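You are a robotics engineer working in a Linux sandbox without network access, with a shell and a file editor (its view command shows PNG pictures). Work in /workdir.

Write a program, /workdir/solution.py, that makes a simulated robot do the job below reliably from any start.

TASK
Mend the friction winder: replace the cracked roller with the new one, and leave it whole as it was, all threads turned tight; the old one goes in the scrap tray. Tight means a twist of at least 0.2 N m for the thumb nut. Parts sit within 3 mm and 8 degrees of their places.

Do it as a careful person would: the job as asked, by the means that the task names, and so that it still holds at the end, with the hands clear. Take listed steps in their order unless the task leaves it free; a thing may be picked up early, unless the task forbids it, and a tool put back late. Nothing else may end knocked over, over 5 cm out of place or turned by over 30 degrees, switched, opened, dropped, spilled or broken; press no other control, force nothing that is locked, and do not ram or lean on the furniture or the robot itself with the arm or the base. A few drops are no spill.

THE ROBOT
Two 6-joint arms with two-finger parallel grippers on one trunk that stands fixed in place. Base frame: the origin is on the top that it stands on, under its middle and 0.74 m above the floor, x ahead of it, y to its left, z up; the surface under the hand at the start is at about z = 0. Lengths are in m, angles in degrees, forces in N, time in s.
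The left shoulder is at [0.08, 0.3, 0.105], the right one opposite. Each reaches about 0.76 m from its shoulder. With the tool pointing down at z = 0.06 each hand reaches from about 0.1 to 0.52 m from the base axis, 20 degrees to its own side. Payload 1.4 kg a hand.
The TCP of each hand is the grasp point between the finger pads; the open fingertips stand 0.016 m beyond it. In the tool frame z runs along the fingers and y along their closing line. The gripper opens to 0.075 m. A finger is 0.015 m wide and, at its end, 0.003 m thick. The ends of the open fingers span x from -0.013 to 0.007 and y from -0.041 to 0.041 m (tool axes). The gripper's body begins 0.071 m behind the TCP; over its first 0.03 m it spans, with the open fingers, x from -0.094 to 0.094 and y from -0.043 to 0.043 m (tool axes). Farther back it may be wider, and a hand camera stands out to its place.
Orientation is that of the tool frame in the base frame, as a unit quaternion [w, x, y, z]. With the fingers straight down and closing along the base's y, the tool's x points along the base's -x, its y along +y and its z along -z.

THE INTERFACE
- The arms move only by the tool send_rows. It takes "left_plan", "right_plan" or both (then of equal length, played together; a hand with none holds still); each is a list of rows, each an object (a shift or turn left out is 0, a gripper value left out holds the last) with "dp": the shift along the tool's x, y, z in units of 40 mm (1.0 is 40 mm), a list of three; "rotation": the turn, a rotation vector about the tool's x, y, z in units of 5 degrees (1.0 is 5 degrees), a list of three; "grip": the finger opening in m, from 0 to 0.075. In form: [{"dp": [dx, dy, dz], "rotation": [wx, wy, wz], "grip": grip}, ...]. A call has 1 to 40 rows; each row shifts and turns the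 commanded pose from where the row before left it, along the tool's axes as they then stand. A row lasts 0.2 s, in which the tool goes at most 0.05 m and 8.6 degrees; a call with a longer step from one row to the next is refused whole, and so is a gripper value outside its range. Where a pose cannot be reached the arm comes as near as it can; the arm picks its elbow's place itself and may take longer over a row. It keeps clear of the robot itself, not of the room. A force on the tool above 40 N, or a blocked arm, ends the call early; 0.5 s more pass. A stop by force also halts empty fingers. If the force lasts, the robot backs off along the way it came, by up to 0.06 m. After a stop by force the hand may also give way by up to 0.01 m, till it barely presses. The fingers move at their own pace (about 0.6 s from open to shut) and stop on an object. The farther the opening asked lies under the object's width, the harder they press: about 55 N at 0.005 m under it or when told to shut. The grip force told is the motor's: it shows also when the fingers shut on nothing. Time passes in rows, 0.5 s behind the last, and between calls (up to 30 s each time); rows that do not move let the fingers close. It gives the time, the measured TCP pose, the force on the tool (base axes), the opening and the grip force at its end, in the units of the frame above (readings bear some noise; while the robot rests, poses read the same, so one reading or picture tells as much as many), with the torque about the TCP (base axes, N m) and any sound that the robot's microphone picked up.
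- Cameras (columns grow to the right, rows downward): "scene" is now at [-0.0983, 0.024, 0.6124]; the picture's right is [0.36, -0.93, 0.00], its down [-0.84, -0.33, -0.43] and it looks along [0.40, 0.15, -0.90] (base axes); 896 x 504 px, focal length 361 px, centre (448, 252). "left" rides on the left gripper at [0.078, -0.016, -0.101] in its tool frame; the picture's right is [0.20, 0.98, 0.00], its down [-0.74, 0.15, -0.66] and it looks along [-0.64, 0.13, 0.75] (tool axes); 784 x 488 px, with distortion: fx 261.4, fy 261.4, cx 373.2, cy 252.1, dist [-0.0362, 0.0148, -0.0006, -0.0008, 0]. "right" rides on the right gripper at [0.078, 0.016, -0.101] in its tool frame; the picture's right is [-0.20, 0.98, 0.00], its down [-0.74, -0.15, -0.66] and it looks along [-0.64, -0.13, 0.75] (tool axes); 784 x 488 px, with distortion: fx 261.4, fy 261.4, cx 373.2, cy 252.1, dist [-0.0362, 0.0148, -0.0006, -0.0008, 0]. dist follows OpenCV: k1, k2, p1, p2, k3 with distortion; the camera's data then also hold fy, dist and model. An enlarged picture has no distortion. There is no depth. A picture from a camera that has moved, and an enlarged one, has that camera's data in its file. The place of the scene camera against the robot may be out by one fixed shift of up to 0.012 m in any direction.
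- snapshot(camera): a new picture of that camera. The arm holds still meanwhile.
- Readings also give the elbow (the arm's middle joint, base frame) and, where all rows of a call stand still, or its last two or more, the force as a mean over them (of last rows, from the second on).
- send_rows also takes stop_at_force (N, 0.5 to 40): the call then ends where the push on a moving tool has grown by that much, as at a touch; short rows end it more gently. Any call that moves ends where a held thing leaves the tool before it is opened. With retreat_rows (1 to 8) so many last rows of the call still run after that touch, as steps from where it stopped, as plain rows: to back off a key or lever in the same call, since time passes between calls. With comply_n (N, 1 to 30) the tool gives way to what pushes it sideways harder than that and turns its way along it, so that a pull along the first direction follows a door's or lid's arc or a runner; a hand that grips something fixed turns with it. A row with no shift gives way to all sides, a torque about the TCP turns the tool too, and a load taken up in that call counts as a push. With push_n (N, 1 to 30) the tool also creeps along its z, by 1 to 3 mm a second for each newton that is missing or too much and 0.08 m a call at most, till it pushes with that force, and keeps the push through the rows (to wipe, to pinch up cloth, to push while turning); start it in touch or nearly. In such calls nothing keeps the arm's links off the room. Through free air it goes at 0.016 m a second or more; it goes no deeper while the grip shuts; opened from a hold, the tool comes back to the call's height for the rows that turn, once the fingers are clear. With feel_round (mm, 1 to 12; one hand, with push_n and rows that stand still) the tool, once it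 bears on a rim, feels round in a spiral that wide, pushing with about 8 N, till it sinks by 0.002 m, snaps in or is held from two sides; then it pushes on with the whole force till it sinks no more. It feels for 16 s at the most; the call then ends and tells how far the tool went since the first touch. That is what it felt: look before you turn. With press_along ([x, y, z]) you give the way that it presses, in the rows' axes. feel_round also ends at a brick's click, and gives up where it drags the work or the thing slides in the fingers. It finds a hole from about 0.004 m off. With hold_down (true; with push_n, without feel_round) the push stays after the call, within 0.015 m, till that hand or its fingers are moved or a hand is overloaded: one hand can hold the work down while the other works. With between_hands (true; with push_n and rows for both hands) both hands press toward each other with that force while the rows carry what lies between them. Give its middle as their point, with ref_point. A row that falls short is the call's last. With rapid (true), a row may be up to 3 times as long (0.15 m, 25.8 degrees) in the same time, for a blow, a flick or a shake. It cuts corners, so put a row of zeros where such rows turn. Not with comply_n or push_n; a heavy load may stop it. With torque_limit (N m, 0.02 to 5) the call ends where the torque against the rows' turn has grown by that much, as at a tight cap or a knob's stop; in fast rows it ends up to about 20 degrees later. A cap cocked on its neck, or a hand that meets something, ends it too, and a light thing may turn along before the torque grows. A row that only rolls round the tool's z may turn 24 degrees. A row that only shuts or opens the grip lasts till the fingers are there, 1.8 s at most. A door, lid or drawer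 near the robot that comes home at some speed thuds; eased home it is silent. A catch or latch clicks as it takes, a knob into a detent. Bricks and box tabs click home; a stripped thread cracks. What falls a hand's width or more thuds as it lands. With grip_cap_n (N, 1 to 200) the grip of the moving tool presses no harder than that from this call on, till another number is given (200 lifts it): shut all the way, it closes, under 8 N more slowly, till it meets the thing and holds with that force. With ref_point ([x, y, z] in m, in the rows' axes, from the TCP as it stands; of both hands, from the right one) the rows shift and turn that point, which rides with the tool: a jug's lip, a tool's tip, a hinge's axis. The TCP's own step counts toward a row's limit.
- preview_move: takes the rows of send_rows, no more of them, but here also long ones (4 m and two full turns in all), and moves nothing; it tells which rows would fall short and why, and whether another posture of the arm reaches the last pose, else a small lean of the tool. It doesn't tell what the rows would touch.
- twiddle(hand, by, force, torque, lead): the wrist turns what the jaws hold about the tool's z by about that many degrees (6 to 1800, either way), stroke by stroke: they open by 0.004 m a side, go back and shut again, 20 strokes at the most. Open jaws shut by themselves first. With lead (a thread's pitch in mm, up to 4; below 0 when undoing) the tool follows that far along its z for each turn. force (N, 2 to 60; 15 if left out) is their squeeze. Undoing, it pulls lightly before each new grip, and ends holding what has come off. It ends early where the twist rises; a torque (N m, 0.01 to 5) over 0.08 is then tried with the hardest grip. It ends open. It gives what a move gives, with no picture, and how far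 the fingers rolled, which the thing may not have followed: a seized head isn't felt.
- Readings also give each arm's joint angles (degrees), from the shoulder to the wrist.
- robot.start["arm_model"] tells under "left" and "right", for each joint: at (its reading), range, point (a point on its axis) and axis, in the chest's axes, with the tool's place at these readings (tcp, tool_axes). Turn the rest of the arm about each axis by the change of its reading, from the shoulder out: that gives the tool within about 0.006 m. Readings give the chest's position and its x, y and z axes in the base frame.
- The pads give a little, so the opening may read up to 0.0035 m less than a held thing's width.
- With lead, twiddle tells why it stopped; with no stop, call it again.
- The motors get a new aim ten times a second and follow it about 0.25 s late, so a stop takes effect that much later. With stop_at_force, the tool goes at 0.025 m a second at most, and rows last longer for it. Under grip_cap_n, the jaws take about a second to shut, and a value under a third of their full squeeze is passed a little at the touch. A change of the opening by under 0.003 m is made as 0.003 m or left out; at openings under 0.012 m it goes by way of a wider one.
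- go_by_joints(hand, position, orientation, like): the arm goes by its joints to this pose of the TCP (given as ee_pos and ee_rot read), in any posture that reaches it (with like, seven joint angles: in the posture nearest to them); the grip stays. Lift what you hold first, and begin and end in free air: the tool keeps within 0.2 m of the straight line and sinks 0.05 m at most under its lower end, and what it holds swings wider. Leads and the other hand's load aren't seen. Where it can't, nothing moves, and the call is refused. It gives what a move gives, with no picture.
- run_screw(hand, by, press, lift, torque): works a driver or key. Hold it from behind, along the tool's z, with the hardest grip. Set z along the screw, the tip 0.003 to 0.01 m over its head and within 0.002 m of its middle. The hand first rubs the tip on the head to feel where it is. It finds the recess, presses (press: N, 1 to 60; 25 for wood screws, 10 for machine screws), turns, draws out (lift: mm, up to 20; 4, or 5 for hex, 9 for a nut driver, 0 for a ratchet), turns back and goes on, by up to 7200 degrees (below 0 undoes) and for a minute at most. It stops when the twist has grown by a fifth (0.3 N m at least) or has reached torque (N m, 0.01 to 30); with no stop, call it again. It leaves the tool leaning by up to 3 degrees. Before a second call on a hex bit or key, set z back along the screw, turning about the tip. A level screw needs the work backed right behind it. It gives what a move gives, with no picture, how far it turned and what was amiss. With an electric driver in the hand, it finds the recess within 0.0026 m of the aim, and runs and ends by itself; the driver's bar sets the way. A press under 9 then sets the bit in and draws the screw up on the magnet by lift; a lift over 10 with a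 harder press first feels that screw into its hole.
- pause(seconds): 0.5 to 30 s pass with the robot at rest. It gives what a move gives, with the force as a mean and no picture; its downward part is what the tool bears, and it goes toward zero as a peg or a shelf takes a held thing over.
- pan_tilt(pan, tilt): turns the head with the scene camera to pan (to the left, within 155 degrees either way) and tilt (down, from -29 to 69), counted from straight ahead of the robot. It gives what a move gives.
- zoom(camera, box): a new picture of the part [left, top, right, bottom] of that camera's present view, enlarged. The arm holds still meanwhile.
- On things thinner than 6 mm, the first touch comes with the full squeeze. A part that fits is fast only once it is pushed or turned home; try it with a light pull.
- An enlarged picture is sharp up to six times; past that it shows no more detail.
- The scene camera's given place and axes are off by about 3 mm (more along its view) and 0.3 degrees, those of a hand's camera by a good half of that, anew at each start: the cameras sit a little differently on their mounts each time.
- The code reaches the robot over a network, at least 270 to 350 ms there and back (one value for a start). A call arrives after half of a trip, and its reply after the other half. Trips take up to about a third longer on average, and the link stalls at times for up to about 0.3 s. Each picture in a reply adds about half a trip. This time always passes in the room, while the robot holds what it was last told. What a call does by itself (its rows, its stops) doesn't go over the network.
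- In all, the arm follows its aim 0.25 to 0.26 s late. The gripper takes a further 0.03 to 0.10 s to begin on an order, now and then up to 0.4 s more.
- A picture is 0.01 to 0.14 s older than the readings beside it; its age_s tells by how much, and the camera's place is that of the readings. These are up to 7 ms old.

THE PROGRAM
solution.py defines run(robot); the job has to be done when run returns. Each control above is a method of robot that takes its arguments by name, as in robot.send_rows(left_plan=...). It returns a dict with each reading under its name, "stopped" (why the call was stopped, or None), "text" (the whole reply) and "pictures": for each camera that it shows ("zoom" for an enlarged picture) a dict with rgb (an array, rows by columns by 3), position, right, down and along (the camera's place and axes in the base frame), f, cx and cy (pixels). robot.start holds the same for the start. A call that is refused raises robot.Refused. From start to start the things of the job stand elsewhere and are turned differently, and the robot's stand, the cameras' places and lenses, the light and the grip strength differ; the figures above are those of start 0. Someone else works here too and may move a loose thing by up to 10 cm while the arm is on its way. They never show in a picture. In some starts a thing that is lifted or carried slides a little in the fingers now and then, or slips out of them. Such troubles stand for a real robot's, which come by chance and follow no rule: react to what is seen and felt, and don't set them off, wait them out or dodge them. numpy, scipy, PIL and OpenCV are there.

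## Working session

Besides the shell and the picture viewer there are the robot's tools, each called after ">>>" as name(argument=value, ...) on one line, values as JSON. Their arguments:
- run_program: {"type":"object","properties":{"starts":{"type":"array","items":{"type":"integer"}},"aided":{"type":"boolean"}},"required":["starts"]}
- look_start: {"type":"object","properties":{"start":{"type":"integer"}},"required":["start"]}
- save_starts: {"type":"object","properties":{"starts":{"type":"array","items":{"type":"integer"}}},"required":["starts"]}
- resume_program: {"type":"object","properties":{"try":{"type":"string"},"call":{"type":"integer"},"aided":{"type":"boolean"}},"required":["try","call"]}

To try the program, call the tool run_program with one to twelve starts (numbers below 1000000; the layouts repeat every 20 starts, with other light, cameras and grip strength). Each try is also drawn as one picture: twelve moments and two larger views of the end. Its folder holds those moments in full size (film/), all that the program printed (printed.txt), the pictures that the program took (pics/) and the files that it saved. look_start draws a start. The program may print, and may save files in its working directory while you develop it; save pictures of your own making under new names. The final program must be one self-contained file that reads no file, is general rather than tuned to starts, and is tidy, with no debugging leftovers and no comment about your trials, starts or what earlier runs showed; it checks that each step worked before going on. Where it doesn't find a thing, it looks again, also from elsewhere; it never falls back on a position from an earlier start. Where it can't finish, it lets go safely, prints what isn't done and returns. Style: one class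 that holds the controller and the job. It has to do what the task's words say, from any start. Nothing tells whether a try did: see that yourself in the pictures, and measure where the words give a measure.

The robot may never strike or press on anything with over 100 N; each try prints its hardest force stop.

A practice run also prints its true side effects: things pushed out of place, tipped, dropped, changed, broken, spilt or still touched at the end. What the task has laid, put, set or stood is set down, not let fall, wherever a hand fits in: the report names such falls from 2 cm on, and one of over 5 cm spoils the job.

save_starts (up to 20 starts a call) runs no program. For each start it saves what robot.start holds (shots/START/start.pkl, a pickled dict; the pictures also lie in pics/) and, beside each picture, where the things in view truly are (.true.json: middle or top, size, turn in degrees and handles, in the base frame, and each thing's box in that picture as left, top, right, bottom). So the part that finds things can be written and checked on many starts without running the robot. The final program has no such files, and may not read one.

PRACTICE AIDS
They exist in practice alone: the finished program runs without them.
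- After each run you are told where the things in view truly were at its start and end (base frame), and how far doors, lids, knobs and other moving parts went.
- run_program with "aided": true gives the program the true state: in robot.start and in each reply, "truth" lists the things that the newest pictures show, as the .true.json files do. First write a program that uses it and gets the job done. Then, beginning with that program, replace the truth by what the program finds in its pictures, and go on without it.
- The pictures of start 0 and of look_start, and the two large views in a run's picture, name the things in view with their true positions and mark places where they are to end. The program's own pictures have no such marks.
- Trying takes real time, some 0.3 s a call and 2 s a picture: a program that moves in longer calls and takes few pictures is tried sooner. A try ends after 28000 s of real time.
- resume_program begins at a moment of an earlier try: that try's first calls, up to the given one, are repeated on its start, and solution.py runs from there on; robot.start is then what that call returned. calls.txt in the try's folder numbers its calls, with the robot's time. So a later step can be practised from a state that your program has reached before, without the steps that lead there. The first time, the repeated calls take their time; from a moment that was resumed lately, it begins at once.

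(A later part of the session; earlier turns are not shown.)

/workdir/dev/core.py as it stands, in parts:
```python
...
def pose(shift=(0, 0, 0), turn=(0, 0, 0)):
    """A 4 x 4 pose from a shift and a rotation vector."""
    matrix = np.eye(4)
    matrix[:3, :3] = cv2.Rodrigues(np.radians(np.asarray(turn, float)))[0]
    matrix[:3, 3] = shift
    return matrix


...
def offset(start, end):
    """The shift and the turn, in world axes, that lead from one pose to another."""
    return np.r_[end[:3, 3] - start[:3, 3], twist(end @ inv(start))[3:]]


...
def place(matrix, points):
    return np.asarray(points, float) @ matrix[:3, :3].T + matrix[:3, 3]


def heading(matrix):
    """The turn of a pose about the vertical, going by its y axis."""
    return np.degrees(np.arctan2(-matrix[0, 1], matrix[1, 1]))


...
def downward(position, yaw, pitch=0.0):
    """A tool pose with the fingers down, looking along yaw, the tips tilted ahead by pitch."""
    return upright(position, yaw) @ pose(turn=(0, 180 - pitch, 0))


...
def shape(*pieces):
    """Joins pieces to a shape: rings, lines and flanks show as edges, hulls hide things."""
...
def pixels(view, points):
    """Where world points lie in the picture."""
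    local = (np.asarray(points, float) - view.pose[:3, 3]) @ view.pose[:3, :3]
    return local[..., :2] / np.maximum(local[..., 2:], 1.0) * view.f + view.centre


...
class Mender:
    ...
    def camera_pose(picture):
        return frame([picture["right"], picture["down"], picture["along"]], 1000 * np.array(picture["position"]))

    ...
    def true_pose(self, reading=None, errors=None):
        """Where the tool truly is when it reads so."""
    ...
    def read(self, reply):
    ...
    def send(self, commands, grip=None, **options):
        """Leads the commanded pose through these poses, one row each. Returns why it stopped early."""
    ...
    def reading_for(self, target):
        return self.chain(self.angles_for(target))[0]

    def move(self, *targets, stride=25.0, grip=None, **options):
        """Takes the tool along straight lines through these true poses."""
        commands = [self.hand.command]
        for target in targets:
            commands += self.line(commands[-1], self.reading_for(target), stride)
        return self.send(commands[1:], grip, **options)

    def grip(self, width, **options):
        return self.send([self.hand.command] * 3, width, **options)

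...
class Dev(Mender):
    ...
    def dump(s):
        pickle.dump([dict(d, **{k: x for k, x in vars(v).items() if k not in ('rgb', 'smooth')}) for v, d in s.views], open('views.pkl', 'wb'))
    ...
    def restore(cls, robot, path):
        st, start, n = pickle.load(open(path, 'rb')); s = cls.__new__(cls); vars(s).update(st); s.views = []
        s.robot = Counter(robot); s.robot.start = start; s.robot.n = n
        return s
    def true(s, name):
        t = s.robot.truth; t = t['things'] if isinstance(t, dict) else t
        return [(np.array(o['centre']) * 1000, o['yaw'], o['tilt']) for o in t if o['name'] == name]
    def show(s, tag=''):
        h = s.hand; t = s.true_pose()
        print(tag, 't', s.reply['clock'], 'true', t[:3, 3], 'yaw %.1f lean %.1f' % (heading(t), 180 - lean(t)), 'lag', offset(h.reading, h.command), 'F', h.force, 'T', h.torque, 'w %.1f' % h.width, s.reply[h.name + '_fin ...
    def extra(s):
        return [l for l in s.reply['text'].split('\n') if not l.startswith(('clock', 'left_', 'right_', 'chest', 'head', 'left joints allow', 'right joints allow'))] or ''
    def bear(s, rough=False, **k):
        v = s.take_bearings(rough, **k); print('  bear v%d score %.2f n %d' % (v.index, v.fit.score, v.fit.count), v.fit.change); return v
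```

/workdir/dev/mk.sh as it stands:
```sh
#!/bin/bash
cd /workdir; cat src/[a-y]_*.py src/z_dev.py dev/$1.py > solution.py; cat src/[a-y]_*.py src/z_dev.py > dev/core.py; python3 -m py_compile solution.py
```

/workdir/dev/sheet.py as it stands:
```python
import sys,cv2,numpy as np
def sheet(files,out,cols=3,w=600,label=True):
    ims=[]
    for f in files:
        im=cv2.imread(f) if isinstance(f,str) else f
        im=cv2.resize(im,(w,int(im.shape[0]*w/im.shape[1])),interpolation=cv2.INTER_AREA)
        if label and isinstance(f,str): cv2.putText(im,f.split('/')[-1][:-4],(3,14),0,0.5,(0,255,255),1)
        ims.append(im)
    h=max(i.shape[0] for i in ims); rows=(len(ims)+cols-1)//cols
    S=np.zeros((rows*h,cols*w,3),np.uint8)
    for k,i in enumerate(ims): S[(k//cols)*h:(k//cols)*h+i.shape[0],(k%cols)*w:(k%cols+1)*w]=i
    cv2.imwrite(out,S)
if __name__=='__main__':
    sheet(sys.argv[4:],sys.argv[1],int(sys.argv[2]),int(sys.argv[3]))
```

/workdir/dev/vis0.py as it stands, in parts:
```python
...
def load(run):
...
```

```bash
cd /workdir; ls -l --time-style=full-iso runs/01[34]*/ | awk '{print $7,$9}' | cut -c1-8,19- | tr '\n' ' '; python3 -c "
import pickle,numpy as np,glob
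np.set_printoptions(precision=2,suppress=True,linewidth=200)
for f in sorted(glob.glob('runs/01[34]*/L.pkl')):
    L=pickle.load(open(f,'rb')); print(f); q0=L[2][3]
    for t,cl,c,q,a,C,R,F,T in L: print('%-7s %5.1f'%(t,cl),'q',q-q0,'lag',c-q,'F',F)
"
```

```text
    11:05:02 L.pkl 00:00:00 calls.txt 11:05:09 film 00:00:00 film.png 11:04:10 pics 11:04:10 printed.txt 11:04:09 solution.py       11:16:36 L.pkl 00:00:00 calls.txt 11:17:22 film 00:00:00 film.png 11:04:28 pics 11:04:28 printed.txt 11:04:27 solution.py runs/013_start0/L.pkl
move      1.9 q [-0.03 -0.05  0.02  0.02 -0.    0.09] lag [-0.13 -0.49  0.5   0.13  0.21 -0.43] F [ 3.2 -0.3  1.6]
pause     3.8 q [0. 0. 0. 0. 0. 0.] lag [-0.15 -0.54  0.52  0.15  0.21 -0.34] F [1.5 0.3 1.6]
pause     7.6 q [0. 0. 0. 0. 0. 0.] lag [-0.15 -0.54  0.52  0.15  0.21 -0.34] F [2.3 0.2 0.2]
step3     9.1 q [-0.26 -0.48  0.63 -0.15 -0.11 -0.6 ] lag [-0.24 -0.4   0.25 -0.04 -0.02 -0.09] F [ 1.6 -1.1  0.9]
step1    10.1 q [-0.61 -0.56  0.74 -0.21 -0.34 -0.84] lag [-0.24 -0.67  0.48 -0.34 -0.14 -0.2 ] F [ 0.8 -1.4 -0.6]
step3    11.6 q [-1.25 -1.25  1.28 -0.67 -0.75 -1.25] lag [ 0.05 -0.33  0.3  -0.23 -0.09 -0.15] F [ 1.4 -1.1  0.1]
step1    12.6 q [-1.45 -1.39  1.63 -0.88 -0.75 -1.44] lag [-0.11 -0.55  0.29 -0.36 -0.44 -0.3 ] F [ 3.  -1.7  3.1]
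step3    14.1 q [-1.75 -2.02  2.07 -1.28 -1.04 -1.73] lag [-0.16 -0.26  0.21 -0.31 -0.49 -0.36] F [0.5 0.3 0.5]
step1    15.1 q [-2.2  -2.14  2.09 -1.45 -1.49 -2.06] lag [-0.06 -0.5   0.53 -0.5  -0.4  -0.39] F [ 1.4 -0.4  1.6]
step3    16.6 q [-2.32 -2.84  2.85 -2.21 -1.79 -2.64] lag [-0.28 -0.14  0.12 -0.09 -0.45 -0.16] F [ 0.3 -0.9  1. ]
step1    17.6 q [-2.85 -2.92  2.93 -2.34 -2.25 -2.79] lag [-0.11 -0.41  0.39 -0.31 -0.33 -0.35] F [ 1.  -1.7 -0.5]
step3    19.1 q [-3.53 -3.4   3.57 -2.86 -2.83 -3.45] lag [ 0.22 -0.29  0.1  -0.14 -0.1  -0.04] F [ 1.5 -0.8  0.5]
step1    20.1 q [-3.81 -4.06  4.06 -3.25 -3.17 -4.07] lag [ 0.16  0.03 -0.04 -0.1  -0.12  0.23] F [ 1.6 -1.   1.3]
pause    22.0 q [-3.81 -4.06  4.06 -3.25 -3.17 -4.07] lag [ 0.16  0.03 -0.04 -0.1  -0.12  0.23] F [ 0.7 -1.4  0.7]
step3    23.4 q [-3.67 -4.07  4.09 -3.27 -3.05 -4.06] lag [ 0.37  0.39 -0.42  0.27  0.12  0.57] F [-1.4 -0.5 -0.4]
step1    24.5 q [-3.35 -3.88  3.93 -3.06 -2.82 -3.74] lag [ 0.4   0.55 -0.6   0.41  0.23  0.6 ] F [-0.6  1.4 -1.6]
step3    26.0 q [-3.1  -3.18  3.17 -2.55 -2.59 -3.05] lag [ 0.5   0.2  -0.19  0.26  0.36  0.26] F [-2.1  1.5 -0.5]
step1    27.0 q [-2.53 -2.9   2.92 -2.25 -2.14 -2.61] lag [ 0.27  0.26 -0.3   0.3   0.25  0.17] F [-1.5  1.9 -2.6]
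step3    28.5 q [-1.95 -2.51  2.55 -2.01 -1.56 -2.15] lag [ 0.05  0.23 -0.28  0.41  0.03  0.05] F [-1.3  0.5 -0.1]
step1    29.5 q [-1.94 -1.95  2.07 -1.5  -1.5  -2.15] lag [ 0.39  0.01 -0.14  0.25  0.31  0.4 ] F [3.3 1.2 1.3]
step3    31.0 q [-1.51 -1.71  1.76 -1.07 -1.18 -1.83] lag [ 0.31  0.12 -0.18  0.17  0.34  0.44] F [-1.1  0.7 -1.9]
step1    32.0 q [-1.08 -1.37  1.39 -0.65 -0.63 -1.44] lag [ 0.23  0.14 -0.17  0.11  0.15  0.39] F [-1.6  1.3 -1.1]
step3    33.5 q [-0.83 -1.31  1.22 -0.66 -0.62 -1.18] lag [ 0.32  0.42 -0.35  0.47  0.48  0.48] F [-0.6  1.2 -0.8]
step1    34.5 q [-0.41 -0.89  0.87 -0.21 -0.09 -0.88] lag [ 0.26  0.36 -0.34  0.36  0.31  0.54] F [-1.2  0.8 -0.9]
pause    36.4 q [-0.4  -0.87  0.87 -0.24 -0.09 -0.87] lag [ 0.25  0.33 -0.34  0.39  0.31  0.52] F [-0.5  0.8 -0.1]
big-4    38.0 q [-3.94 -4.08  4.16 -3.46 -3.51 -4.08] lag [-0.21 -0.46  0.37 -0.39 -0.27 -0.27] F [ 1.6 -1.4  2.3]
pause    39.4 q [-4.03 -4.18  4.23 -3.54 -3.51 -4.16] lag [-0.12 -0.36  0.29 -0.3  -0.27 -0.18] F [ 1.2 -0.6  1.6]
big4     41.0 q [-0.29 -0.81  0.84 -0.51 -0.18 -0.76] lag [ 0.13  0.28 -0.32  0.66  0.39  0.41] F [2.  0.5 1.4]
pause    42.4 q [-0.3  -0.84  0.87 -0.51 -0.18 -0.77] lag [ 0.15  0.31 -0.35  0.66  0.39  0.42] F [-0.2  1.1  0.3]
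big-2    44.0 q [-2.01 -2.32  2.45 -1.73 -1.36 -2.1 ] lag [-0.14 -0.22  0.07 -0.11 -0.42 -0.24] F [ 0.4 -1.6 -1. ]
pause    45.4 q [-2.   -2.3   2.45 -1.76 -1.36 -2.09] lag [-0.16 -0.24  0.07 -0.09 -0.42 -0.26] F [-0.2 -0.6  0.8]
big2     47.0 q [-0.45 -0.56  0.74 -0.2  -0.23 -0.79] lag [ 0.3   0.02 -0.21  0.36  0.44  0.45] F [-1.4  1.7 -1. ]
pause    48.4 q [-0.46 -0.54  0.74 -0.23 -0.23 -0.8 ] lag [ 0.31  0.   -0.22  0.38  0.44  0.45] F [-1.8  0.3 -1. ]
big-8    50.0 q [-7.98 -8.32  8.25 -7.67 -7.3  -8.13] lag [-0.17 -0.21  0.28 -0.18 -0.48 -0.21] F [ 0.6 -0.6  0.1]
pause    51.4 q [-7.98 -8.35  8.29 -7.69 -7.3  -8.13] lag [-0.17 -0.19  0.24 -0.16 -0.48 -0.22] F [ 0.  -1.3  1.1]
big8     53.0 q [-0.24 -0.9   0.97 -0.29  0.02 -0.6 ] lag [ 0.09  0.36 -0.44  0.45  0.19  0.25] F [-4.9  2.  -3.9]
pause    54.4 q [-0.25 -0.95  1.01 -0.29  0.02 -0.61] lag [ 0.1   0.41 -0.49  0.44  0.19  0.26] F [-0.9  1.3 -0.9]
runs/013_start3/L.pkl
move      1.9 q [ 0.02  0.01 -0.01 -0.    0.    0.02] lag [-0.07 -0.28  0.2   0.45  0.19 -0.14] F [3.3 0.6 2.2]
pause     3.8 q [0. 0. 0. 0. 0. 0.] lag [-0.05 -0.28  0.2   0.45  0.19 -0.12] F [0.7 0.2 1.2]
pause     7.6 q [0. 0. 0. 0. 0. 0.] lag [-0.05 -0.28  0.2   0.45  0.19 -0.12] F [ 1.7  0.  -0.7]
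step3     9.0 q [-0.03 -0.36  0.43 -0.08 -0.   -0.03] lag [-0.36 -0.27  0.11  0.18 -0.16 -0.44] F [1.8 0.  0.4]
step1    10.1 q [-0.31 -0.58  0.58 -0.14 -0.22 -0.2 ] lag [-0.43 -0.4   0.32 -0.11 -0.29 -0.62] F [ 0.9 -0.4  1.4]
step3    11.6 q [-0.6  -0.72  0.78 -0.21 -0.33 -0.37] lag [-0.5  -0.61  0.47 -0.39 -0.53 -0.8 ] F [ 2.1 -1.5  1.6]
step1    12.6 q [-1.25 -1.26  1.43 -0.72 -0.87 -0.79] lag [-0.19 -0.42  0.17 -0.23 -0.34 -0.73] F [ 1.6 -0.6  0.5]
step3    14.0 q [-1.56 -1.64  1.68 -0.97 -1.42 -1.54] lag [-0.23 -0.39  0.26 -0.33 -0.14 -0.33] F [ 1.4 -0.7  1.2]
step1    15.1 q [-1.95 -2.08  2.   -1.32 -1.62 -1.7 ] lag [-0.2  -0.3   0.29 -0.33 -0.29 -0.53] F [ 3.7 -1.4  0.6]
step3    16.5 q [-2.24 -2.33  2.2  -1.52 -2.07 -2.34] lag [-0.25 -0.4   0.44 -0.48 -0.19 -0.24] F [ 1.9 -1.3  0.6]
step1    17.6 q [-2.65 -2.77  2.75 -2.08 -2.28 -2.61] lag [-0.2  -0.31  0.25 -0.26 -0.33 -0.31] F [ 3.1 -2.   2.1]
step3    19.0 q [-3.13 -2.91  3.01 -2.45 -2.86 -3.08] lag [-0.06 -0.52  0.34 -0.25 -0.1  -0.19] F [ 1.7 -0.9  0.8]
step1    20.0 q [-3.23 -3.55  3.47 -2.85 -2.94 -3.16] lag [-0.32 -0.23  0.22 -0.2  -0.37 -0.46] F [ 4.9 -2.   2.9]
pause    21.8 q [-3.29 -3.5   3.43 -2.85 -2.95 -3.34] lag [-0.25 -0.28  0.27 -0.2  -0.36 -0.29] F [ 1.4 -0.3  0.3]
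step3    23.3 q [-3.27 -3.51  3.42 -2.83 -2.95 -3.31] lag [ 0.07  0.09 -0.07  0.13 -0.02  0.04] F [ 0.3 -0.4  0. ]
step1    24.4 q [-2.78 -3.34  3.24 -2.59 -2.59 -2.95] lag [-0.06  0.27 -0.25  0.24 -0.02  0.03] F [-1.6 -0.1 -0.9]
step3    25.9 q [-2.68 -3.    3.01 -2.24 -2.38 -2.51] lag [ 0.19  0.27 -0.37  0.24  0.12 -0.06] F [-3.6 -0.2 -3.7]
step1    26.9 q [-2.31 -2.52  2.53 -2.   -2.05 -2.28] lag [ 0.16  0.14 -0.23  0.35  0.13  0.06] F [-1.1  0.8 -1.6]
step3    28.3 q [-1.83 -2.31  2.21 -1.53 -1.71 -1.93] lag [ 0.04  0.28 -0.26  0.23  0.15  0.06] F [-1.7  1.2 -0.8]
step1    29.4 q [-1.68 -2.18  2.19 -1.52 -1.49 -1.9 ] lag [ 0.23  0.5  -0.59  0.56  0.28  0.37] F [-2.2  1.3 -1.5]
step3    30.8 q [-1.09 -1.56  1.54 -0.89 -1.07 -1.43] lag [-0.01  0.23 -0.3   0.29  0.21  0.26] F [-1.4  0.8 -1.8]
step1    31.9 q [-0.8  -1.27  1.28 -0.54 -0.64 -1.04] lag [ 0.05  0.29 -0.39  0.29  0.13  0.21] F [-3.3  1.6 -3.7]
step3    33.4 q [-0.39 -0.73  0.79 -0.19 -0.1  -0.62] lag [-0.    0.1  -0.25  0.29 -0.06  0.14] F [-0.6  1.1 -0.3]
step1    34.4 q [-0.16 -0.44  0.47  0.1   0.1  -0.41] lag [ 0.12  0.17 -0.28  0.35  0.09  0.28] F [-1.3  1.  -1.3]
pause    36.2 q [-0.23 -0.46  0.48  0.09 -0.02 -0.48] lag [ 0.19  0.18 -0.29  0.36  0.2   0.36] F [-0.6  0.9 -1.6]
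big-4    37.8 q [-3.73 -3.83  3.69 -3.35 -3.28 -3.64] lag [-0.31 -0.45  0.51 -0.21 -0.53 -0.49] F [ 2.  -1.4  0.4]
pause    39.1 q [-3.73 -3.83  3.69 -3.35 -3.28 -3.64] lag [-0.31 -0.45  0.51 -0.21 -0.53 -0.49] F [ 0.2 -1.3  0.4]
big4     40.8 q [-0.31 -0.29  0.11  0.52 -0.04 -0.09] lag [ 0.26  0.01  0.09 -0.07  0.23 -0.04] F [-4.   2.3 -4.7]
pause    42.1 q [-0.26 -0.26  0.1   0.5  -0.04 -0.14] lag [ 0.21 -0.02  0.09 -0.05  0.23  0.02] F [-1.5  1.5 -0.9]
big-2    43.8 q [-1.74 -1.89  1.91 -1.3  -1.51 -1.38] lag [-0.31 -0.39  0.29 -0.25 -0.3  -0.75] F [ 2.  -1.   0.1]
pause    45.1 q [-1.67 -1.78  1.85 -1.23 -1.4  -1.31] lag [-0.37 -0.5   0.35 -0.33 -0.41 -0.81] F [ 1.5 -0.5  1.2]
big2     46.7 q [-0.06 -0.56  0.54  0.14 -0.01 -0.31] lag [ 0.02  0.28 -0.34  0.31  0.2   0.19] F [-0.6  0.7  0.7]
pause    48.1 q [-0.09 -0.56  0.52  0.16 -0.01 -0.33] lag [ 0.04  0.29 -0.32  0.29  0.2   0.21] F [-1.7  1.4 -0.7]
big-8    49.7 q [-7.8  -7.81  7.81 -7.44 -7.3  -7.51] lag [-0.24 -0.46  0.38 -0.11 -0.51 -0.62] F [ 2.4 -1.1  1.2]
pause    51.0 q [-7.8  -7.71  7.73 -7.35 -7.3  -7.51] lag [-0.24 -0.57  0.47 -0.21 -0.51 -0.61] F [ 1.1 -0.4  0.2]
big8     52.7 q [-0.26 -0.26  0.24  0.35 -0.15 -0.48] lag [ 0.21 -0.02 -0.04  0.1   0.34  0.36] F [-0.6  1.3 -1.4]
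pause    54.0 q [-0.26 -0.24  0.24  0.33 -0.15 -0.49] lag [ 0.22 -0.04 -0.04  0.12  0.34  0.36] F [-1.5  0.5 -1. ]
```

```bash
cd /workdir; cat > dev/x6.py <<'EOF'
def run(robot):
    m=Dev(robot); t0=time.time()
    m.hand=m.hands['right']; s=m.hand.reading[:3,3]
    m.move(downward(s+(0,0,60),0,20),downward((300,-330,220),0,30)); m.show('right'); open('t1','w')
    m.hand=m.hands['left']
    m.hand.errors[12:18]=[3,2,0,1,2,0]
    G=lambda yaw,z=120: downward((270,240,z),yaw)
    m.move(G(-110),grip=50); m.show('at'); open('t2','w')
    def arc(y0,y1,**k):
        n=int(np.ceil(abs(y1-y0)/8))
        return m.send([m.reading_for(G(y0+(y1-y0)*i/n)) for i in range(1,n+1)],**k)
    for i in range(3):
        arc(-110,70); m.show('a'); arc(70,-110); m.show('b')
    open('t3','w')
    def roll(a,step):
        n=int(np.ceil(abs(a)/step)); r=[{'rotation':[0,0,a/n/5]}]*n
        m.read(m.robot.send_rows(left_plan=r)); m.hand.command=m.hand.command@pose(turn=(0,0,a))
    for i in range(3):
        roll(-180,23); m.show('ra'); roll(180,23); m.show('rb')
    open('t4','w')
    m.send([m.hand.command]*3); m.show('still')
EOF
dev/mk.sh x6
```

```text
(no output)
```

>>> run_program(starts=[3], aided=true)

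```text
start 3: the program ran to its end; ended at 56 s after 15 calls; force stops 0; side effects: none; picture: runs/014_start3/film.png
truly, at the start (base frame, m): drive wheel middle [0.22, 0.17, 0.04], turned -90.0 degrees; new roller middle [0.212, 0.363, 0.015], turned -103.0 degrees; bridge bar middle [0.22, 0.14, 0.044], turned -90.0 degrees; thumb nut middle [0.22, 0.242, 0.056], turned -90.0 degrees; thumb nut middle [0.22, 0.038, 0.056], turned -90.0 degrees; winder crank middle [0.22, 0.184, 0.077], turned -90.0 degrees; yarn cone middle [0.22, 0.096, 0.086], turned -90.0 degrees; winder scrap top [0.217, -0.115, 0.004], turned -98.0 degrees; yellow t-shirt middle [0.378, -0.386, 0.032], its own corners (two of the hem, then the upper outer ends) [[0.299, -0.39, 0.001], [0.371, -0.382, 0.001], [0.427, -0.484, 0.001], [0.323, -0.309, 0.001]], the middle of its top edge [0.462, -0.408, 0.005], 20% lying open; leaflet middle [0.53, 0.299, 0.133], turned -96.0 degrees; spares tray middle [0.212, 0.363, 0.006], turned -103.0 degrees; winder base middle [0.22, 0.14, 0.032], turned -90.0 degrees; scrap tray middle [0.217, -0.115, 0.014], turned -98.0 degrees; mini skein middle [0.81, -0.3, 0.037], turned -70.0 degrees
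truly, at the end (base frame, m): drive wheel middle [0.22, 0.17, 0.04], turned -90.0 degrees; new roller middle [0.212, 0.363, 0.015], turned -103.0 degrees; bridge bar middle [0.22, 0.14, 0.044], turned -90.0 degrees; thumb nut middle [0.22, 0.242, 0.056], turned -90.0 degrees; thumb nut middle [0.22, 0.038, 0.056], turned -90.0 degrees; winder crank middle [0.22, 0.184, 0.077], turned -90.0 degrees; yarn cone middle [0.22, 0.096, 0.086], turned -90.0 degrees; winder scrap top [0.217, -0.115, 0.004], turned -98.0 degrees; winder base middle [0.22, 0.14, 0.032], turned -90.0 degrees; spares tray middle [0.212, 0.363, 0.006], turned -103.0 degrees; yellow t-shirt middle [0.378, -0.386, 0.032], its own corners (two of the hem, then the upper outer ends) [[0.299, -0.39, 0.001], [0.371, -0.382, 0.001], [0.427, -0.484, 0.001], [0.323, -0.309, 0.001]], the middle of its top edge [0.462, -0.408, 0.005], 20% lying open; leaflet middle [0.53, 0.299, 0.133], turned -96.0 degrees; scrap tray middle [0.217, -0.115, 0.014], turned -98.0 degrees
right t 2.5 true [ 302.8 -330.8  221.3] yaw -0.3 lean 30.1 lag [-2.8   0.8  -1.3   0.27  0.13  0.31] F [ 0.8  0.4 -0.4] T [-0.03 -0.05 -0.02] w 75.0 0.0 
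at t 7.2 true [271.29 238.95 120.15] yaw -109.6 lean 0.3 lag [-1.31  1.07 -0.13 -0.16  0.2  -0.37] F [ 3.5  0.5 -0.4] T [-0.07 -0.05  0.03] w 50.0 0.0 
a t 12.6 true [272.18 238.88 119.71] yaw 69.7 lean 0.4 lag [-2.19  1.13  0.27  0.02  0.39  0.31] F [ 2.1 -0.7  0.9] T [ 0.02 -0.02 -0.05] w 50.0 0.0 
b t 18.1 true [271.69 239.85 119.75] yaw -109.6 lean 0.5 lag [-1.71  0.17  0.27  0.05  0.49 -0.38] F [ 3.4 -0.7  1.6] T [-0.01 -0.05  0.  ] w 50.0 0.1 
a t 23.6 true [270.79 239.18 120.12] yaw 69.8 lean 0.2 lag [-0.79  0.83 -0.13 -0.19  0.1   0.21] F [ 0.  -0.2  0.1] T [ 0.   -0.05 -0.06] w 50.0 0.0 
b t 29.1 true [270.89 239.95 119.95] yaw -109.6 lean 0.4 lag [-0.91  0.07  0.07 -0.04  0.42 -0.38] F [ 4.2 -0.9  1.9] T [0.01 0.07 0.05] w 50.0 0.1 
a t 34.6 true [269.58 239.98 120.13] yaw 69.6 lean 0.1 lag [ 0.41  0.03 -0.13  0.06  0.14  0.37] F [ 3.5 -1.7  0.6] T [ 0.03 -0.07  0.  ] w 50.0 0.0 
b t 40.1 true [269.59 239.86 119.55] yaw -109.5 lean 0.4 lag [ 0.39  0.17  0.47 -0.14  0.35 -0.47] F [ 1.7 -0.3  0.8] T [ 0.   -0.02  0.05] w 50.0 0.0 
ra t 42.5 true [264.28 235.18 120.55] yaw 69.8 lean 4.4 lag [-0.11  0.57 -0.43 -0.14  0.37  0.29] F [ 0.8 -0.3  0.2] T [ 0.06 -0.04 -0.07] w 50.0 0.1 
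rb t 45.0 true [270.28 239.77 119.73] yaw -109.4 lean 0.1 lag [-0.31  0.27  0.27  0.06  0.07 -0.62] F [ 3.  -1.7  1.9] T [ 0.08 -0.04  0.06] w 50.0 0.0 
ra t 47.5 true [263.89 234.28 119.15] yaw 69.9 lean 4.4 lag [ 0.29  1.47  0.97 -0.07  0.27  0.2 ] F [4.  0.2 2.9] T [-0.01  0.05 -0.08] w 50.0 0.1 
rb t 49.9 true [269.5  238.24 119.82] yaw -109.8 lean 0.1 lag [ 0.49  1.77  0.17  0.13 -0.02 -0.21] F [ 1.8 -0.2  2.1] T [-0.07 -0.02  0.07] w 50.0 0.0 
ra t 52.4 true [264.38 235.18 120.05] yaw 69.7 lean 4.4 lag [-0.21  0.57  0.07 -0.07  0.28  0.36] F [2.4 0.1 0.8] T [ 0.07 -0.1  -0.1 ] w 50.0 0.0 
rb t 54.9 true [270.29 239.06 119.13] yaw -109.5 lean 0.2 lag [-0.31  0.97  0.87  0.16  0.14 -0.53] F [ 4.2 -2.   1.8] T [ 0.03 -0.05  0.05] w 50.0 0.2 
still t 56.3 true [270.29 238.86 119.14] yaw -109.5 lean 0.2 lag [-0.31  1.17  0.87  0.09  0.23 -0.47] F [ 1.1 -0.9  0.1] T [-0.01 -0.04 -0.01] w 50.0 0.0
```

```bash
cd /workdir; ls -l --time-style=full-iso runs/014*/ | awk '{print $7,$9}' | cut -c1-8,19- | tr '\n' ' '; cut -c1-200 runs/014*/printed.txt
```

```text
  00:00:00 calls.txt 11:20:10 film 00:00:00 film.png 11:19:04 pics 11:20:03 printed.txt 11:19:03 solution.py 11:19:15 t1 11:19:19 t2 11:19:48 t3 11:20:01 t4 right t 2.5 true [ 302.8 -330.8  221.3] yaw -0.3 lean 30.1 lag [-2.8   0.8  -1.3   0.27  0.13  0.31] F [ 0.8  0.4 -0.4] T [-0.03 -0.05 -0.02] w 75.0 0.0 
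at t 7.2 true [271.29 238.95 120.15] yaw -109.6 lean 0.3 lag [-1.31  1.07 -0.13 -0.16  0.2  -0.37] F [ 3.5  0.5 -0.4] T [-0.07 -0.05  0.03] w 50.0 0.0 
a t 12.6 true [272.18 238.88 119.71] yaw 69.7 lean 0.4 lag [-2.19  1.13  0.27  0.02  0.39  0.31] F [ 2.1 -0.7  0.9] T [ 0.02 -0.02 -0.05] w 50.0 0.0 
b t 18.1 true [271.69 239.85 119.75] yaw -109.6 lean 0.5 lag [-1.71  0.17  0.27  0.05  0.49 -0.38] F [ 3.4 -0.7  1.6] T [-0.01 -0.05  0.  ] w 50.0 0.1 
a t 23.6 true [270.79 239.18 120.12] yaw 69.8 lean 0.2 lag [-0.79  0.83 -0.13 -0.19  0.1   0.21] F [ 0.  -0.2  0.1] T [ 0.   -0.05 -0.06] w 50.0 0.0 
b t 29.1 true [270.89 239.95 119.95] yaw -109.6 lean 0.4 lag [-0.91  0.07  0.07 -0.04  0.42 -0.38] F [ 4.2 -0.9  1.9] T [0.01 0.07 0.05] w 50.0 0.1 
a t 34.6 true [269.58 239.98 120.13] yaw 69.6 lean 0.1 lag [ 0.41  0.03 -0.13  0.06  0.14  0.37] F [ 3.5 -1.7  0.6] T [ 0.03 -0.07  0.  ] w 50.0 0.0 
b t 40.1 true [269.59 239.86 119.55] yaw -109.5 lean 0.4 lag [ 0.39  0.17  0.47 -0.14  0.35 -0.47] F [ 1.7 -0.3  0.8] T [ 0.   -0.02  0.05] w 50.0 0.0 
ra t 42.5 true [264.28 235.18 120.55] yaw 69.8 lean 4.4 lag [-0.11  0.57 -0.43 -0.14  0.37  0.29] F [ 0.8 -0.3  0.2] T [ 0.06 -0.04 -0.07] w 50.0 0.1 
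rb t 45.0 true [270.28 239.77 119.73] yaw -109.4 lean 0.1 lag [-0.31  0.27  0.27  0.06  0.07 -0.62] F [ 3.  -1.7  1.9] T [ 0.08 -0.04  0.06] w 50.0 0.0 
ra t 47.5 true [263.89 234.28 119.15] yaw 69.9 lean 4.4 lag [ 0.29  1.47  0.97 -0.07  0.27  0.2 ] F [4.  0.2 2.9] T [-0.01  0.05 -0.08] w 50.0 0.1 
rb t 49.9 true [269.5  238.24 119.82] yaw -109.8 lean 0.1 lag [ 0.49  1.77  0.17  0.13 -0.02 -0.21] F [ 1.8 -0.2  2.1] T [-0.07 -0.02  0.07] w 50.0 0.0 
ra t 52.4 true [264.38 235.18 120.05] yaw 69.7 lean 4.4 lag [-0.21  0.57  0.07 -0.07  0.28  0.36] F [2.4 0.1 0.8] T [ 0.07 -0.1  -0.1 ] w 50.0 0.0 
rb t 54.9 true [270.29 239.06 119.13] yaw -109.5 lean 0.2 lag [-0.31  0.97  0.87  0.16  0.14 -0.53] F [ 4.2 -2.   1.8] T [ 0.03 -0.05  0.05] w 50.0 0.2 
still t 56.3 true [270.29 238.86 119.14] yaw -109.5 lean 0.2 lag [-0.31  1.17  0.87  0.09  0.23 -0.47] F [ 1.1 -0.9  0.1] T [-0.01 -0.04 -0.01] w 50.0 0.0 
```

```bash
cd /workdir; cat > dev/x7.py <<'EOF'
def run(robot):
    m=Dev.restore(robot,'/workdir/runs/009_start0/cp_open.pkl')
    try: body(m)
    finally: m.dump()
def body(m):
    W=lambda *p: place(m.winder,p)
    p=m.parts['crank-end nut']; p.state='loose'
    z=67.
    def G(yaw,z=67.): return downward((*p.pose[:2,3],z),yaw)
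    def arc(y0,y1,step=8,**k):
        n=int(np.ceil(abs(y1-y0)/step))
        return m.send([m.reading_for(G(y0+(y1-y0)*i/n)) for i in range(1,n+1)],**k)
    def sh(t):
        h=m.hand; print('%s yaw %.1f lag %.2f Tz %.2f w %.1f F %.0f'%(t,heading(m.true_pose()),offset(h.reading,h.command)[5],h.torque[2],h.width,m.reply['left_finger_force']),m.extra(),m.reply['stopped'] or '')
    m.move(G(0,110),grip=40); m.bear(); m.move(G(0,z+8)); m.hand.command=m.hand.reading; m.move(G(0),stride=3); m.hand.command=m.hand.reading; m.move(G(0))
    m.grip(0); sh('grip'); y=0
    for i in range(6): arc(y,y+1); y+=1; sh('undo')
    arc(y,60); y=60; sh('undone')
    print(arc(60,-30,torque_limit=0.15)); sh('fast'); y=heading(m.true_pose())
    arc(y,60); y=60; sh('undone')
    print(arc(60,-30,step=3,torque_limit=0.15)); sh('slow'); y=heading(m.true_pose())
    arc(y,40); y=40; sh('undone')
    arc(y,20); y=20
    for i in range(26):
        d=2 if i<18 else 5
        arc(y,y-d); y-=d; sh('do %d'%y)
        if 'crack' in m.reply['text']: break
    m.bear(); print(m.true('thumb nut'),m.true('winder base'))
EOF
dev/mk.sh x7
```

```text
(no output)
```

>>> resume_program(try="009_start0", call=42, aided=true)

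```text
start 0: the program ran to its end; ended at 128 s after 45 calls; force stops 0; side effects: winder nut is still touched; picture: runs/015_start0/film.png
truly, at the start (base frame, m): drive wheel middle [0.27, 0.17, 0.04], turned -90.0 degrees; new roller middle [0.205, 0.355, 0.015], turned -102.0 degrees; bridge bar middle [0.27, 0.14, 0.044], turned -90.0 degrees; thumb nut middle [0.27, 0.242, 0.056], turned -90.0 degrees; thumb nut middle [0.27, 0.038, 0.056], turned -90.0 degrees; winder crank middle [0.27, 0.184, 0.077], turned -90.0 degrees; yarn cone middle [0.27, 0.096, 0.086], turned -90.0 degrees; winder scrap top [0.236, -0.122, 0.004], turned -67.0 degrees; yellow t-shirt middle [0.428, -0.386, 0.032], its own corners (two of the hem, then the upper outer ends) [[0.349, -0.39, 0.001], [0.421, -0.382, 0.001], [0.477, -0.484, 0.001], [0.373, -0.309, 0.001]], the middle of its top edge [0.512, -0.408, 0.005], 20% lying open; leaflet middle [0.53, 0.368, 0.133], turned -90.0 degrees; winder base middle [0.27, 0.14, 0.032], turned -90.0 degrees; spares tray middle [0.205, 0.355, 0.006], turned -102.0 degrees; scrap tray middle [0.236, -0.122, 0.014], turned -67.0 degrees
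truly, at the end (base frame, m): drive wheel middle [0.27, 0.17, 0.04], turned -90.0 degrees; new roller middle [0.205, 0.355, 0.015], turned -102.0 degrees; bridge bar middle [0.27, 0.14, 0.044], turned -90.0 degrees; thumb nut middle [0.27, 0.242, 0.056], turned -116.0 degrees; thumb nut middle [0.27, 0.038, 0.056], turned -90.0 degrees; winder crank middle [0.151, 0.165, 0.022], turned -91.0 degrees; yarn cone middle [0.151, 0.04, 0.037], turned -105.0 degrees; cracked roller middle [0.27, 0.096, 0.025], turned -90.0 degrees; winder scrap top [0.236, -0.122, 0.004], turned -67.0 degrees; winder base middle [0.27, 0.14, 0.032], turned -90.0 degrees; yellow t-shirt middle [0.428, -0.386, 0.032], its own corners (two of the hem, then the upper outer ends) [[0.349, -0.39, 0.001], [0.421, -0.382, 0.001], [0.477, -0.484, 0.001], [0.373, -0.309, 0.001]], the middle of its top edge [0.512, -0.408, 0.005], 20% lying open; spares tray middle [0.205, 0.355, 0.006], turned -102.0 degrees; scrap tray middle [0.236, -0.122, 0.014], turned -67.0 degrees; leaflet middle [0.53, 0.368, 0.133], turned -90.0 degrees
o yaw 1.8 lag 1.22 Tz -0.13 w 24.8 F 55  
undo yaw 3.0 lag 0.96 Tz -0.09 w 24.8 F 56  
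undo yaw 4.1 lag 0.92 Tz -0.15 w 24.8 F 55  
undo yaw 5.0 lag 1.00 Tz -0.18 w 24.8 F 54  
undone yaw 59.3 lag 0.66 Tz -0.06 w 24.8 F 56  
stopped in row 9 (left hand): the torque grew by the amount asked; the commanded pose is now the measured one
fast yaw -1.5 lag -0.00 Tz -0.08 w 24.8 F 55 ['stopped in row 9 (left hand): the torque grew by the amount asked; the commanded pose is now the measured one'] stopped in row 9 (left hand): the torque grew by the amount asked; the commanded pose is now the measured one
undone yaw 60.4 lag -0.41 Tz 0.01 w 24.8 F 55  
stopped in row 21 (left hand): the torque grew by the amount asked; the commanded pose is now the measured one
slow yaw 0.5 lag -0.00 Tz 0.03 w 24.8 F 55 ['stopped in row 21 (left hand): the torque grew by the amount asked; the commanded pose is now the measured one'] stopped in row 21 (left hand): the torque grew by the amount asked; the commanded pose is now the measured one
undone yaw 39.2 lag 0.79 Tz -0.09 w 24.8 F 54  
do 18 yaw 19.0 lag -0.97 Tz -0.01 w 24.8 F 56  
do 16 yaw 16.6 lag -0.63 Tz 0.05 w 24.8 F 55  
do 14 yaw 15.2 lag -1.24 Tz 0.06 w 24.8 F 55  
do 12 yaw 12.7 lag -0.70 Tz 0.05 w 24.8 F 55  
do 10 yaw 10.9 lag -0.85 Tz 0.09 w 24.8 F 55  
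do 8 yaw 8.8 lag -0.79 Tz 0.11 w 24.8 F 55  
do 6 yaw 7.4 lag -1.40 Tz 0.04 w 24.8 F 55  
do 4 yaw 5.0 lag -0.99 Tz 0.11 w 24.8 F 55  
do 2 yaw 3.6 lag -1.61 Tz 0.10 w 24.8 F 55  
do 0 yaw 1.6 lag -1.55 Tz 0.16 w 24.8 F 55  
do -2 yaw 0.1 lag -2.05 Tz 0.15 w 24.8 F 55  
do -4 yaw -2.3 lag -1.65 Tz 0.15 w 24.8 F 55  
do -6 yaw -3.9 lag -2.05 Tz 0.18 w 24.8 F 56  
do -8 yaw -5.8 lag -2.21 Tz 0.21 w 24.8 F 55  
do -10 yaw -7.4 lag -2.61 Tz 0.31 w 24.8 F 55  
do -12 yaw -9.1 lag -2.89 Tz 0.35 w 24.8 F 55  
do -14 yaw -10.9 lag -3.05 Tz 0.34 w 24.8 F 56  
do -16 yaw -13.4 lag -2.63 Tz 0.27 w 24.6 F 55  
do -21 yaw -18.8 lag -2.19 Tz 0.22 w 24.6 F 55  
do -26 yaw -23.2 lag -2.79 Tz 0.28 w 24.3 F 55  
do -31 yaw -27.6 lag -3.44 Tz 0.54 w 24.0 F 55  
do -36 yaw -32.2 lag -3.83 Tz 0.45 w 24.0 F 55  
do -41 yaw -36.6 lag -4.43 Tz 0.54 w 24.3 F 55  
do -46 yaw -41.2 lag -4.83 Tz 0.65 w 24.3 F 55  
do -51 yaw -46.0 lag -5.04 Tz 0.68 w 24.3 F 55  
do -56 yaw -51.6 lag -4.44 Tz 0.53 w 24.6 F 55  
  bear v1 score 0.85 n 1021 [-0.63 -0.62 -0.28 -0.04  0.07  0.64]
[(array([270., 242.,  56.]), -116.0, 0), (array([270.,  38.,  56.]), -90.0, 0)] [(array([270., 140.,  32.]), -90.0, 0)]
```

```bash
cd /workdir; cut -c1-250 runs/015*/printed.txt | head -24
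```

```text
  bear v0 score 0.86 n 1232 [-0.81  1.08  0.51  0.19  0.15 -0.19]
grip yaw 0.1 lag -0.06 Tz 0.00 w 24.8 F 55  
undo yaw 0.3 lag 0.71 Tz -0.11 w 24.8 F 55  
undo yaw 0.9 lag 1.14 Tz -0.12 w 24.8 F 55  
undo yaw 1.8 lag 1.22 Tz -0.13 w 24.8 F 55  
undo yaw 3.0 lag 0.96 Tz -0.09 w 24.8 F 56  
undo yaw 4.1 lag 0.92 Tz -0.15 w 24.8 F 55  
undo yaw 5.0 lag 1.00 Tz -0.18 w 24.8 F 54  
undone yaw 59.3 lag 0.66 Tz -0.06 w 24.8 F 56  
stopped in row 9 (left hand): the torque grew by the amount asked; the commanded pose is now the measured one
fast yaw -1.5 lag -0.00 Tz -0.08 w 24.8 F 55 ['stopped in row 9 (left hand): the torque grew by the amount asked; the commanded pose is now the measured one'] stopped in row 9 (left hand): the torque grew by the amount asked; the commanded pose is no
undone yaw 60.4 lag -0.41 Tz 0.01 w 24.8 F 55  
stopped in row 21 (left hand): the torque grew by the amount asked; the commanded pose is now the measured one
slow yaw 0.5 lag -0.00 Tz 0.03 w 24.8 F 55 ['stopped in row 21 (left hand): the torque grew by the amount asked; the commanded pose is now the measured one'] stopped in row 21 (left hand): the torque grew by the amount asked; the commanded pose is no
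undone yaw 39.2 lag 0.79 Tz -0.09 w 24.8 F 54  
do 18 yaw 19.0 lag -0.97 Tz -0.01 w 24.8 F 56  
do 16 yaw 16.6 lag -0.63 Tz 0.05 w 24.8 F 55  
do 14 yaw 15.2 lag -1.24 Tz 0.06 w 24.8 F 55  
do 12 yaw 12.7 lag -0.70 Tz 0.05 w 24.8 F 55  
do 10 yaw 10.9 lag -0.85 Tz 0.09 w 24.8 F 55  
do 8 yaw 8.8 lag -0.79 Tz 0.11 w 24.8 F 55  
do 6 yaw 7.4 lag -1.40 Tz 0.04 w 24.8 F 55  
do 4 yaw 5.0 lag -0.99 Tz 0.11 w 24.8 F 55  
do 2 yaw 3.6 lag -1.61 Tz 0.10 w 24.8 F 55  
```

```bash
cd /workdir/dev; cat > s1.py <<'EOF'
from core import *
from sheet import sheet
import json
def start_view(k):
    s=pickle.load(open(f'../shots/{k}/start.pkl','rb')); p=s['pictures']['scene']
    return SimpleNamespace(rgb=p['rgb'],size=p['rgb'].shape[1::-1],f=p['f'],centre=np.array([p['cx'],p['cy']]),pose=Mender.camera_pose(p),smooth=cv2.GaussianBlur(p['rgb'].astype(np.float32),(0,0),0.8))
def truth(k):
    t=json.load(open(f'../shots/{k}/pics/000_scene.true.json')); return t['things'] if isinstance(t,dict) else t
if __name__=='__main__':
    ims=[]
    for k in (0,3,4,8,14,10):
        v=start_view(k)
        X,Y=np.meshgrid(np.arange(520,-80,-2.),np.arange(680,-360,-2.),indexing='ij')
        sp=pixels(v,np.stack([X,Y,0*X],-1)).astype(np.float32)
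        top=cv2.remap(v.smooth,sp,None,cv2.INTER_LINEAR)
        ims.append(top[:,:,::-1].astype(np.uint8))
    sheet(ims,'/tmp/s.png',3,520)
EOF
python3 s1.py; python3 -c "
from s1 import *
for k in range(20):
    print(k,[(o['name'],[int(1000*c) for c in o['centre'][:2]],o['yaw']) for o in truth(k) if o['name'] in('winder base','scrap tray','spares tray','leaflet')])
print([(o['name'],o.get('size')) for o in truth(0)])
"
```

```text
0 [('leaflet', [530, 368], -90.0), ('winder base', [270, 140], -90.0), ('spares tray', [205, 355], -102.0), ('scrap tray', [236, -122], -67.0)]
1 [('winder base', [270, 190], -90.0), ('leaflet', [536, 485], -93.0), ('spares tray', [199, 416], -98.0), ('scrap tray', [267, -75], -97.0)]
2 [('leaflet', [530, 301], -87.0), ('spares tray', [236, 369], -116.0), ('winder base', [270, 140], -90.0), ('scrap tray', [279, -128], -119.0)]
3 [('leaflet', [530, 299], -96.0), ('spares tray', [212, 363], -103.0), ('winder base', [220, 140], -90.0), ('scrap tray', [217, -115], -98.0)]
4 [('winder base', [270, 190], -90.0), ('leaflet', [591, 351], -92.0), ('spares tray', [211, 433], -76.0), ('scrap tray', [193, -40], -113.0)]
5 [('leaflet', [531, 419], -89.0), ('spares tray', [221, 350], -97.0), ('winder base', [270, 140], -90.0), ('scrap tray', [190, -70], 141.0)]
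6 [('leaflet', [527, 351], -92.0), ('winder base', [270, 140], -90.0), ('spares tray', [198, 372], -103.0), ('scrap tray', [252, -106], -64.0)]
7 [('spares tray', [292, 359], -94.0), ('leaflet', [596, 285], -89.0), ('winder base', [270, 140], -90.0), ('scrap tray', [272, -99], -97.0)]
8 [('leaflet', [528, 441], -91.0), ('spares tray', [206, 351], -77.0), ('winder base', [220, 140], -90.0), ('scrap tray', [198, -114], -109.0)]
9 [('leaflet', [514, 424], -94.0), ('spares tray', [208, 363], -78.0), ('winder base', [220, 140], -90.0), ('scrap tray', [207, -133], -123.0)]
10 [('leaflet', [553, 360], -85.0), ('winder base', [270, 190], -90.0), ('spares tray', [216, 415], -112.0), ('scrap tray', [285, -76], -84.0)]
11 [('leaflet', [540, 278], -70.0), ('winder base', [270, 140], -90.0), ('spares tray', [200, 394], -113.0), ('scrap tray', [191, -100], -104.0)]
12 [('leaflet', [534, 397], -94.0), ('spares tray', [222, 361], -107.0), ('winder base', [270, 140], -90.0), ('scrap tray', [275, -125], -110.0)]
13 [('leaflet', [528, 425], -98.0), ('spares tray', [228, 384], -126.0), ('winder base', [270, 140], -90.0), ('scrap tray', [233, -109], -96.0)]
14 [('leaflet', [530, 242], -86.0), ('spares tray', [276, 262], -122.0), ('scrap tray', [287, -201], -54.0), ('winder base', [270, 40], -90.0)]
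15 [('leaflet', [553, 355], -89.0), ('winder base', [220, 190], -90.0), ('spares tray', [188, 425], -71.0), ('scrap tray', [178, -35], 163.0)]
16 [('leaflet', [480, 291], -107.0), ('spares tray', [186, 366], -95.0), ('winder base', [220, 140], -90.0), ('scrap tray', [157, -132], -70.0)]
17 [('leaflet', [517, 359], -92.0), ('spares tray', [268, 359], -70.0), ('winder base', [270, 140], -90.0), ('scrap tray', [238, -109], -81.0)]
18 [('leaflet', [544, 444], -91.0), ('spares tray', [225, 382], -108.0), ('winder base', [220, 140], -90.0), ('scrap tray', [188, -128], -97.0)]
19 [('leaflet', [559, 429], -79.0), ('winder base', [270, 140], -90.0), ('spares tray', [205, 350], -99.0), ('scrap tray', [265, -100], -127.0)]
[('drive wheel', [0.11, 0.11, 0.052]), ('new roller', [0.036, 0.036, 0.022]), ('bridge bar', [0.232, 0.03, 0.008]), ('thumb nut', [0.026, 0.026, 0.016]), ('thumb nut', [0.026, 0.026, 0.016]), ('winder crank', [0.054, 0.026, 0.053]), ('yarn cone', [0.068, 0.068, 0.074]), ('winder scrap', [0.114, 0.094]), ('yellow t-shirt', None), ('leaflet', [0.42, 0.193, 0.265]), ('winder base', [0.24, 0.116, 0.064]), ('spares tray', [0.12, 0.1, 0.012]), ('scrap tray', [0.12, 0.1, 0.028])]
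```

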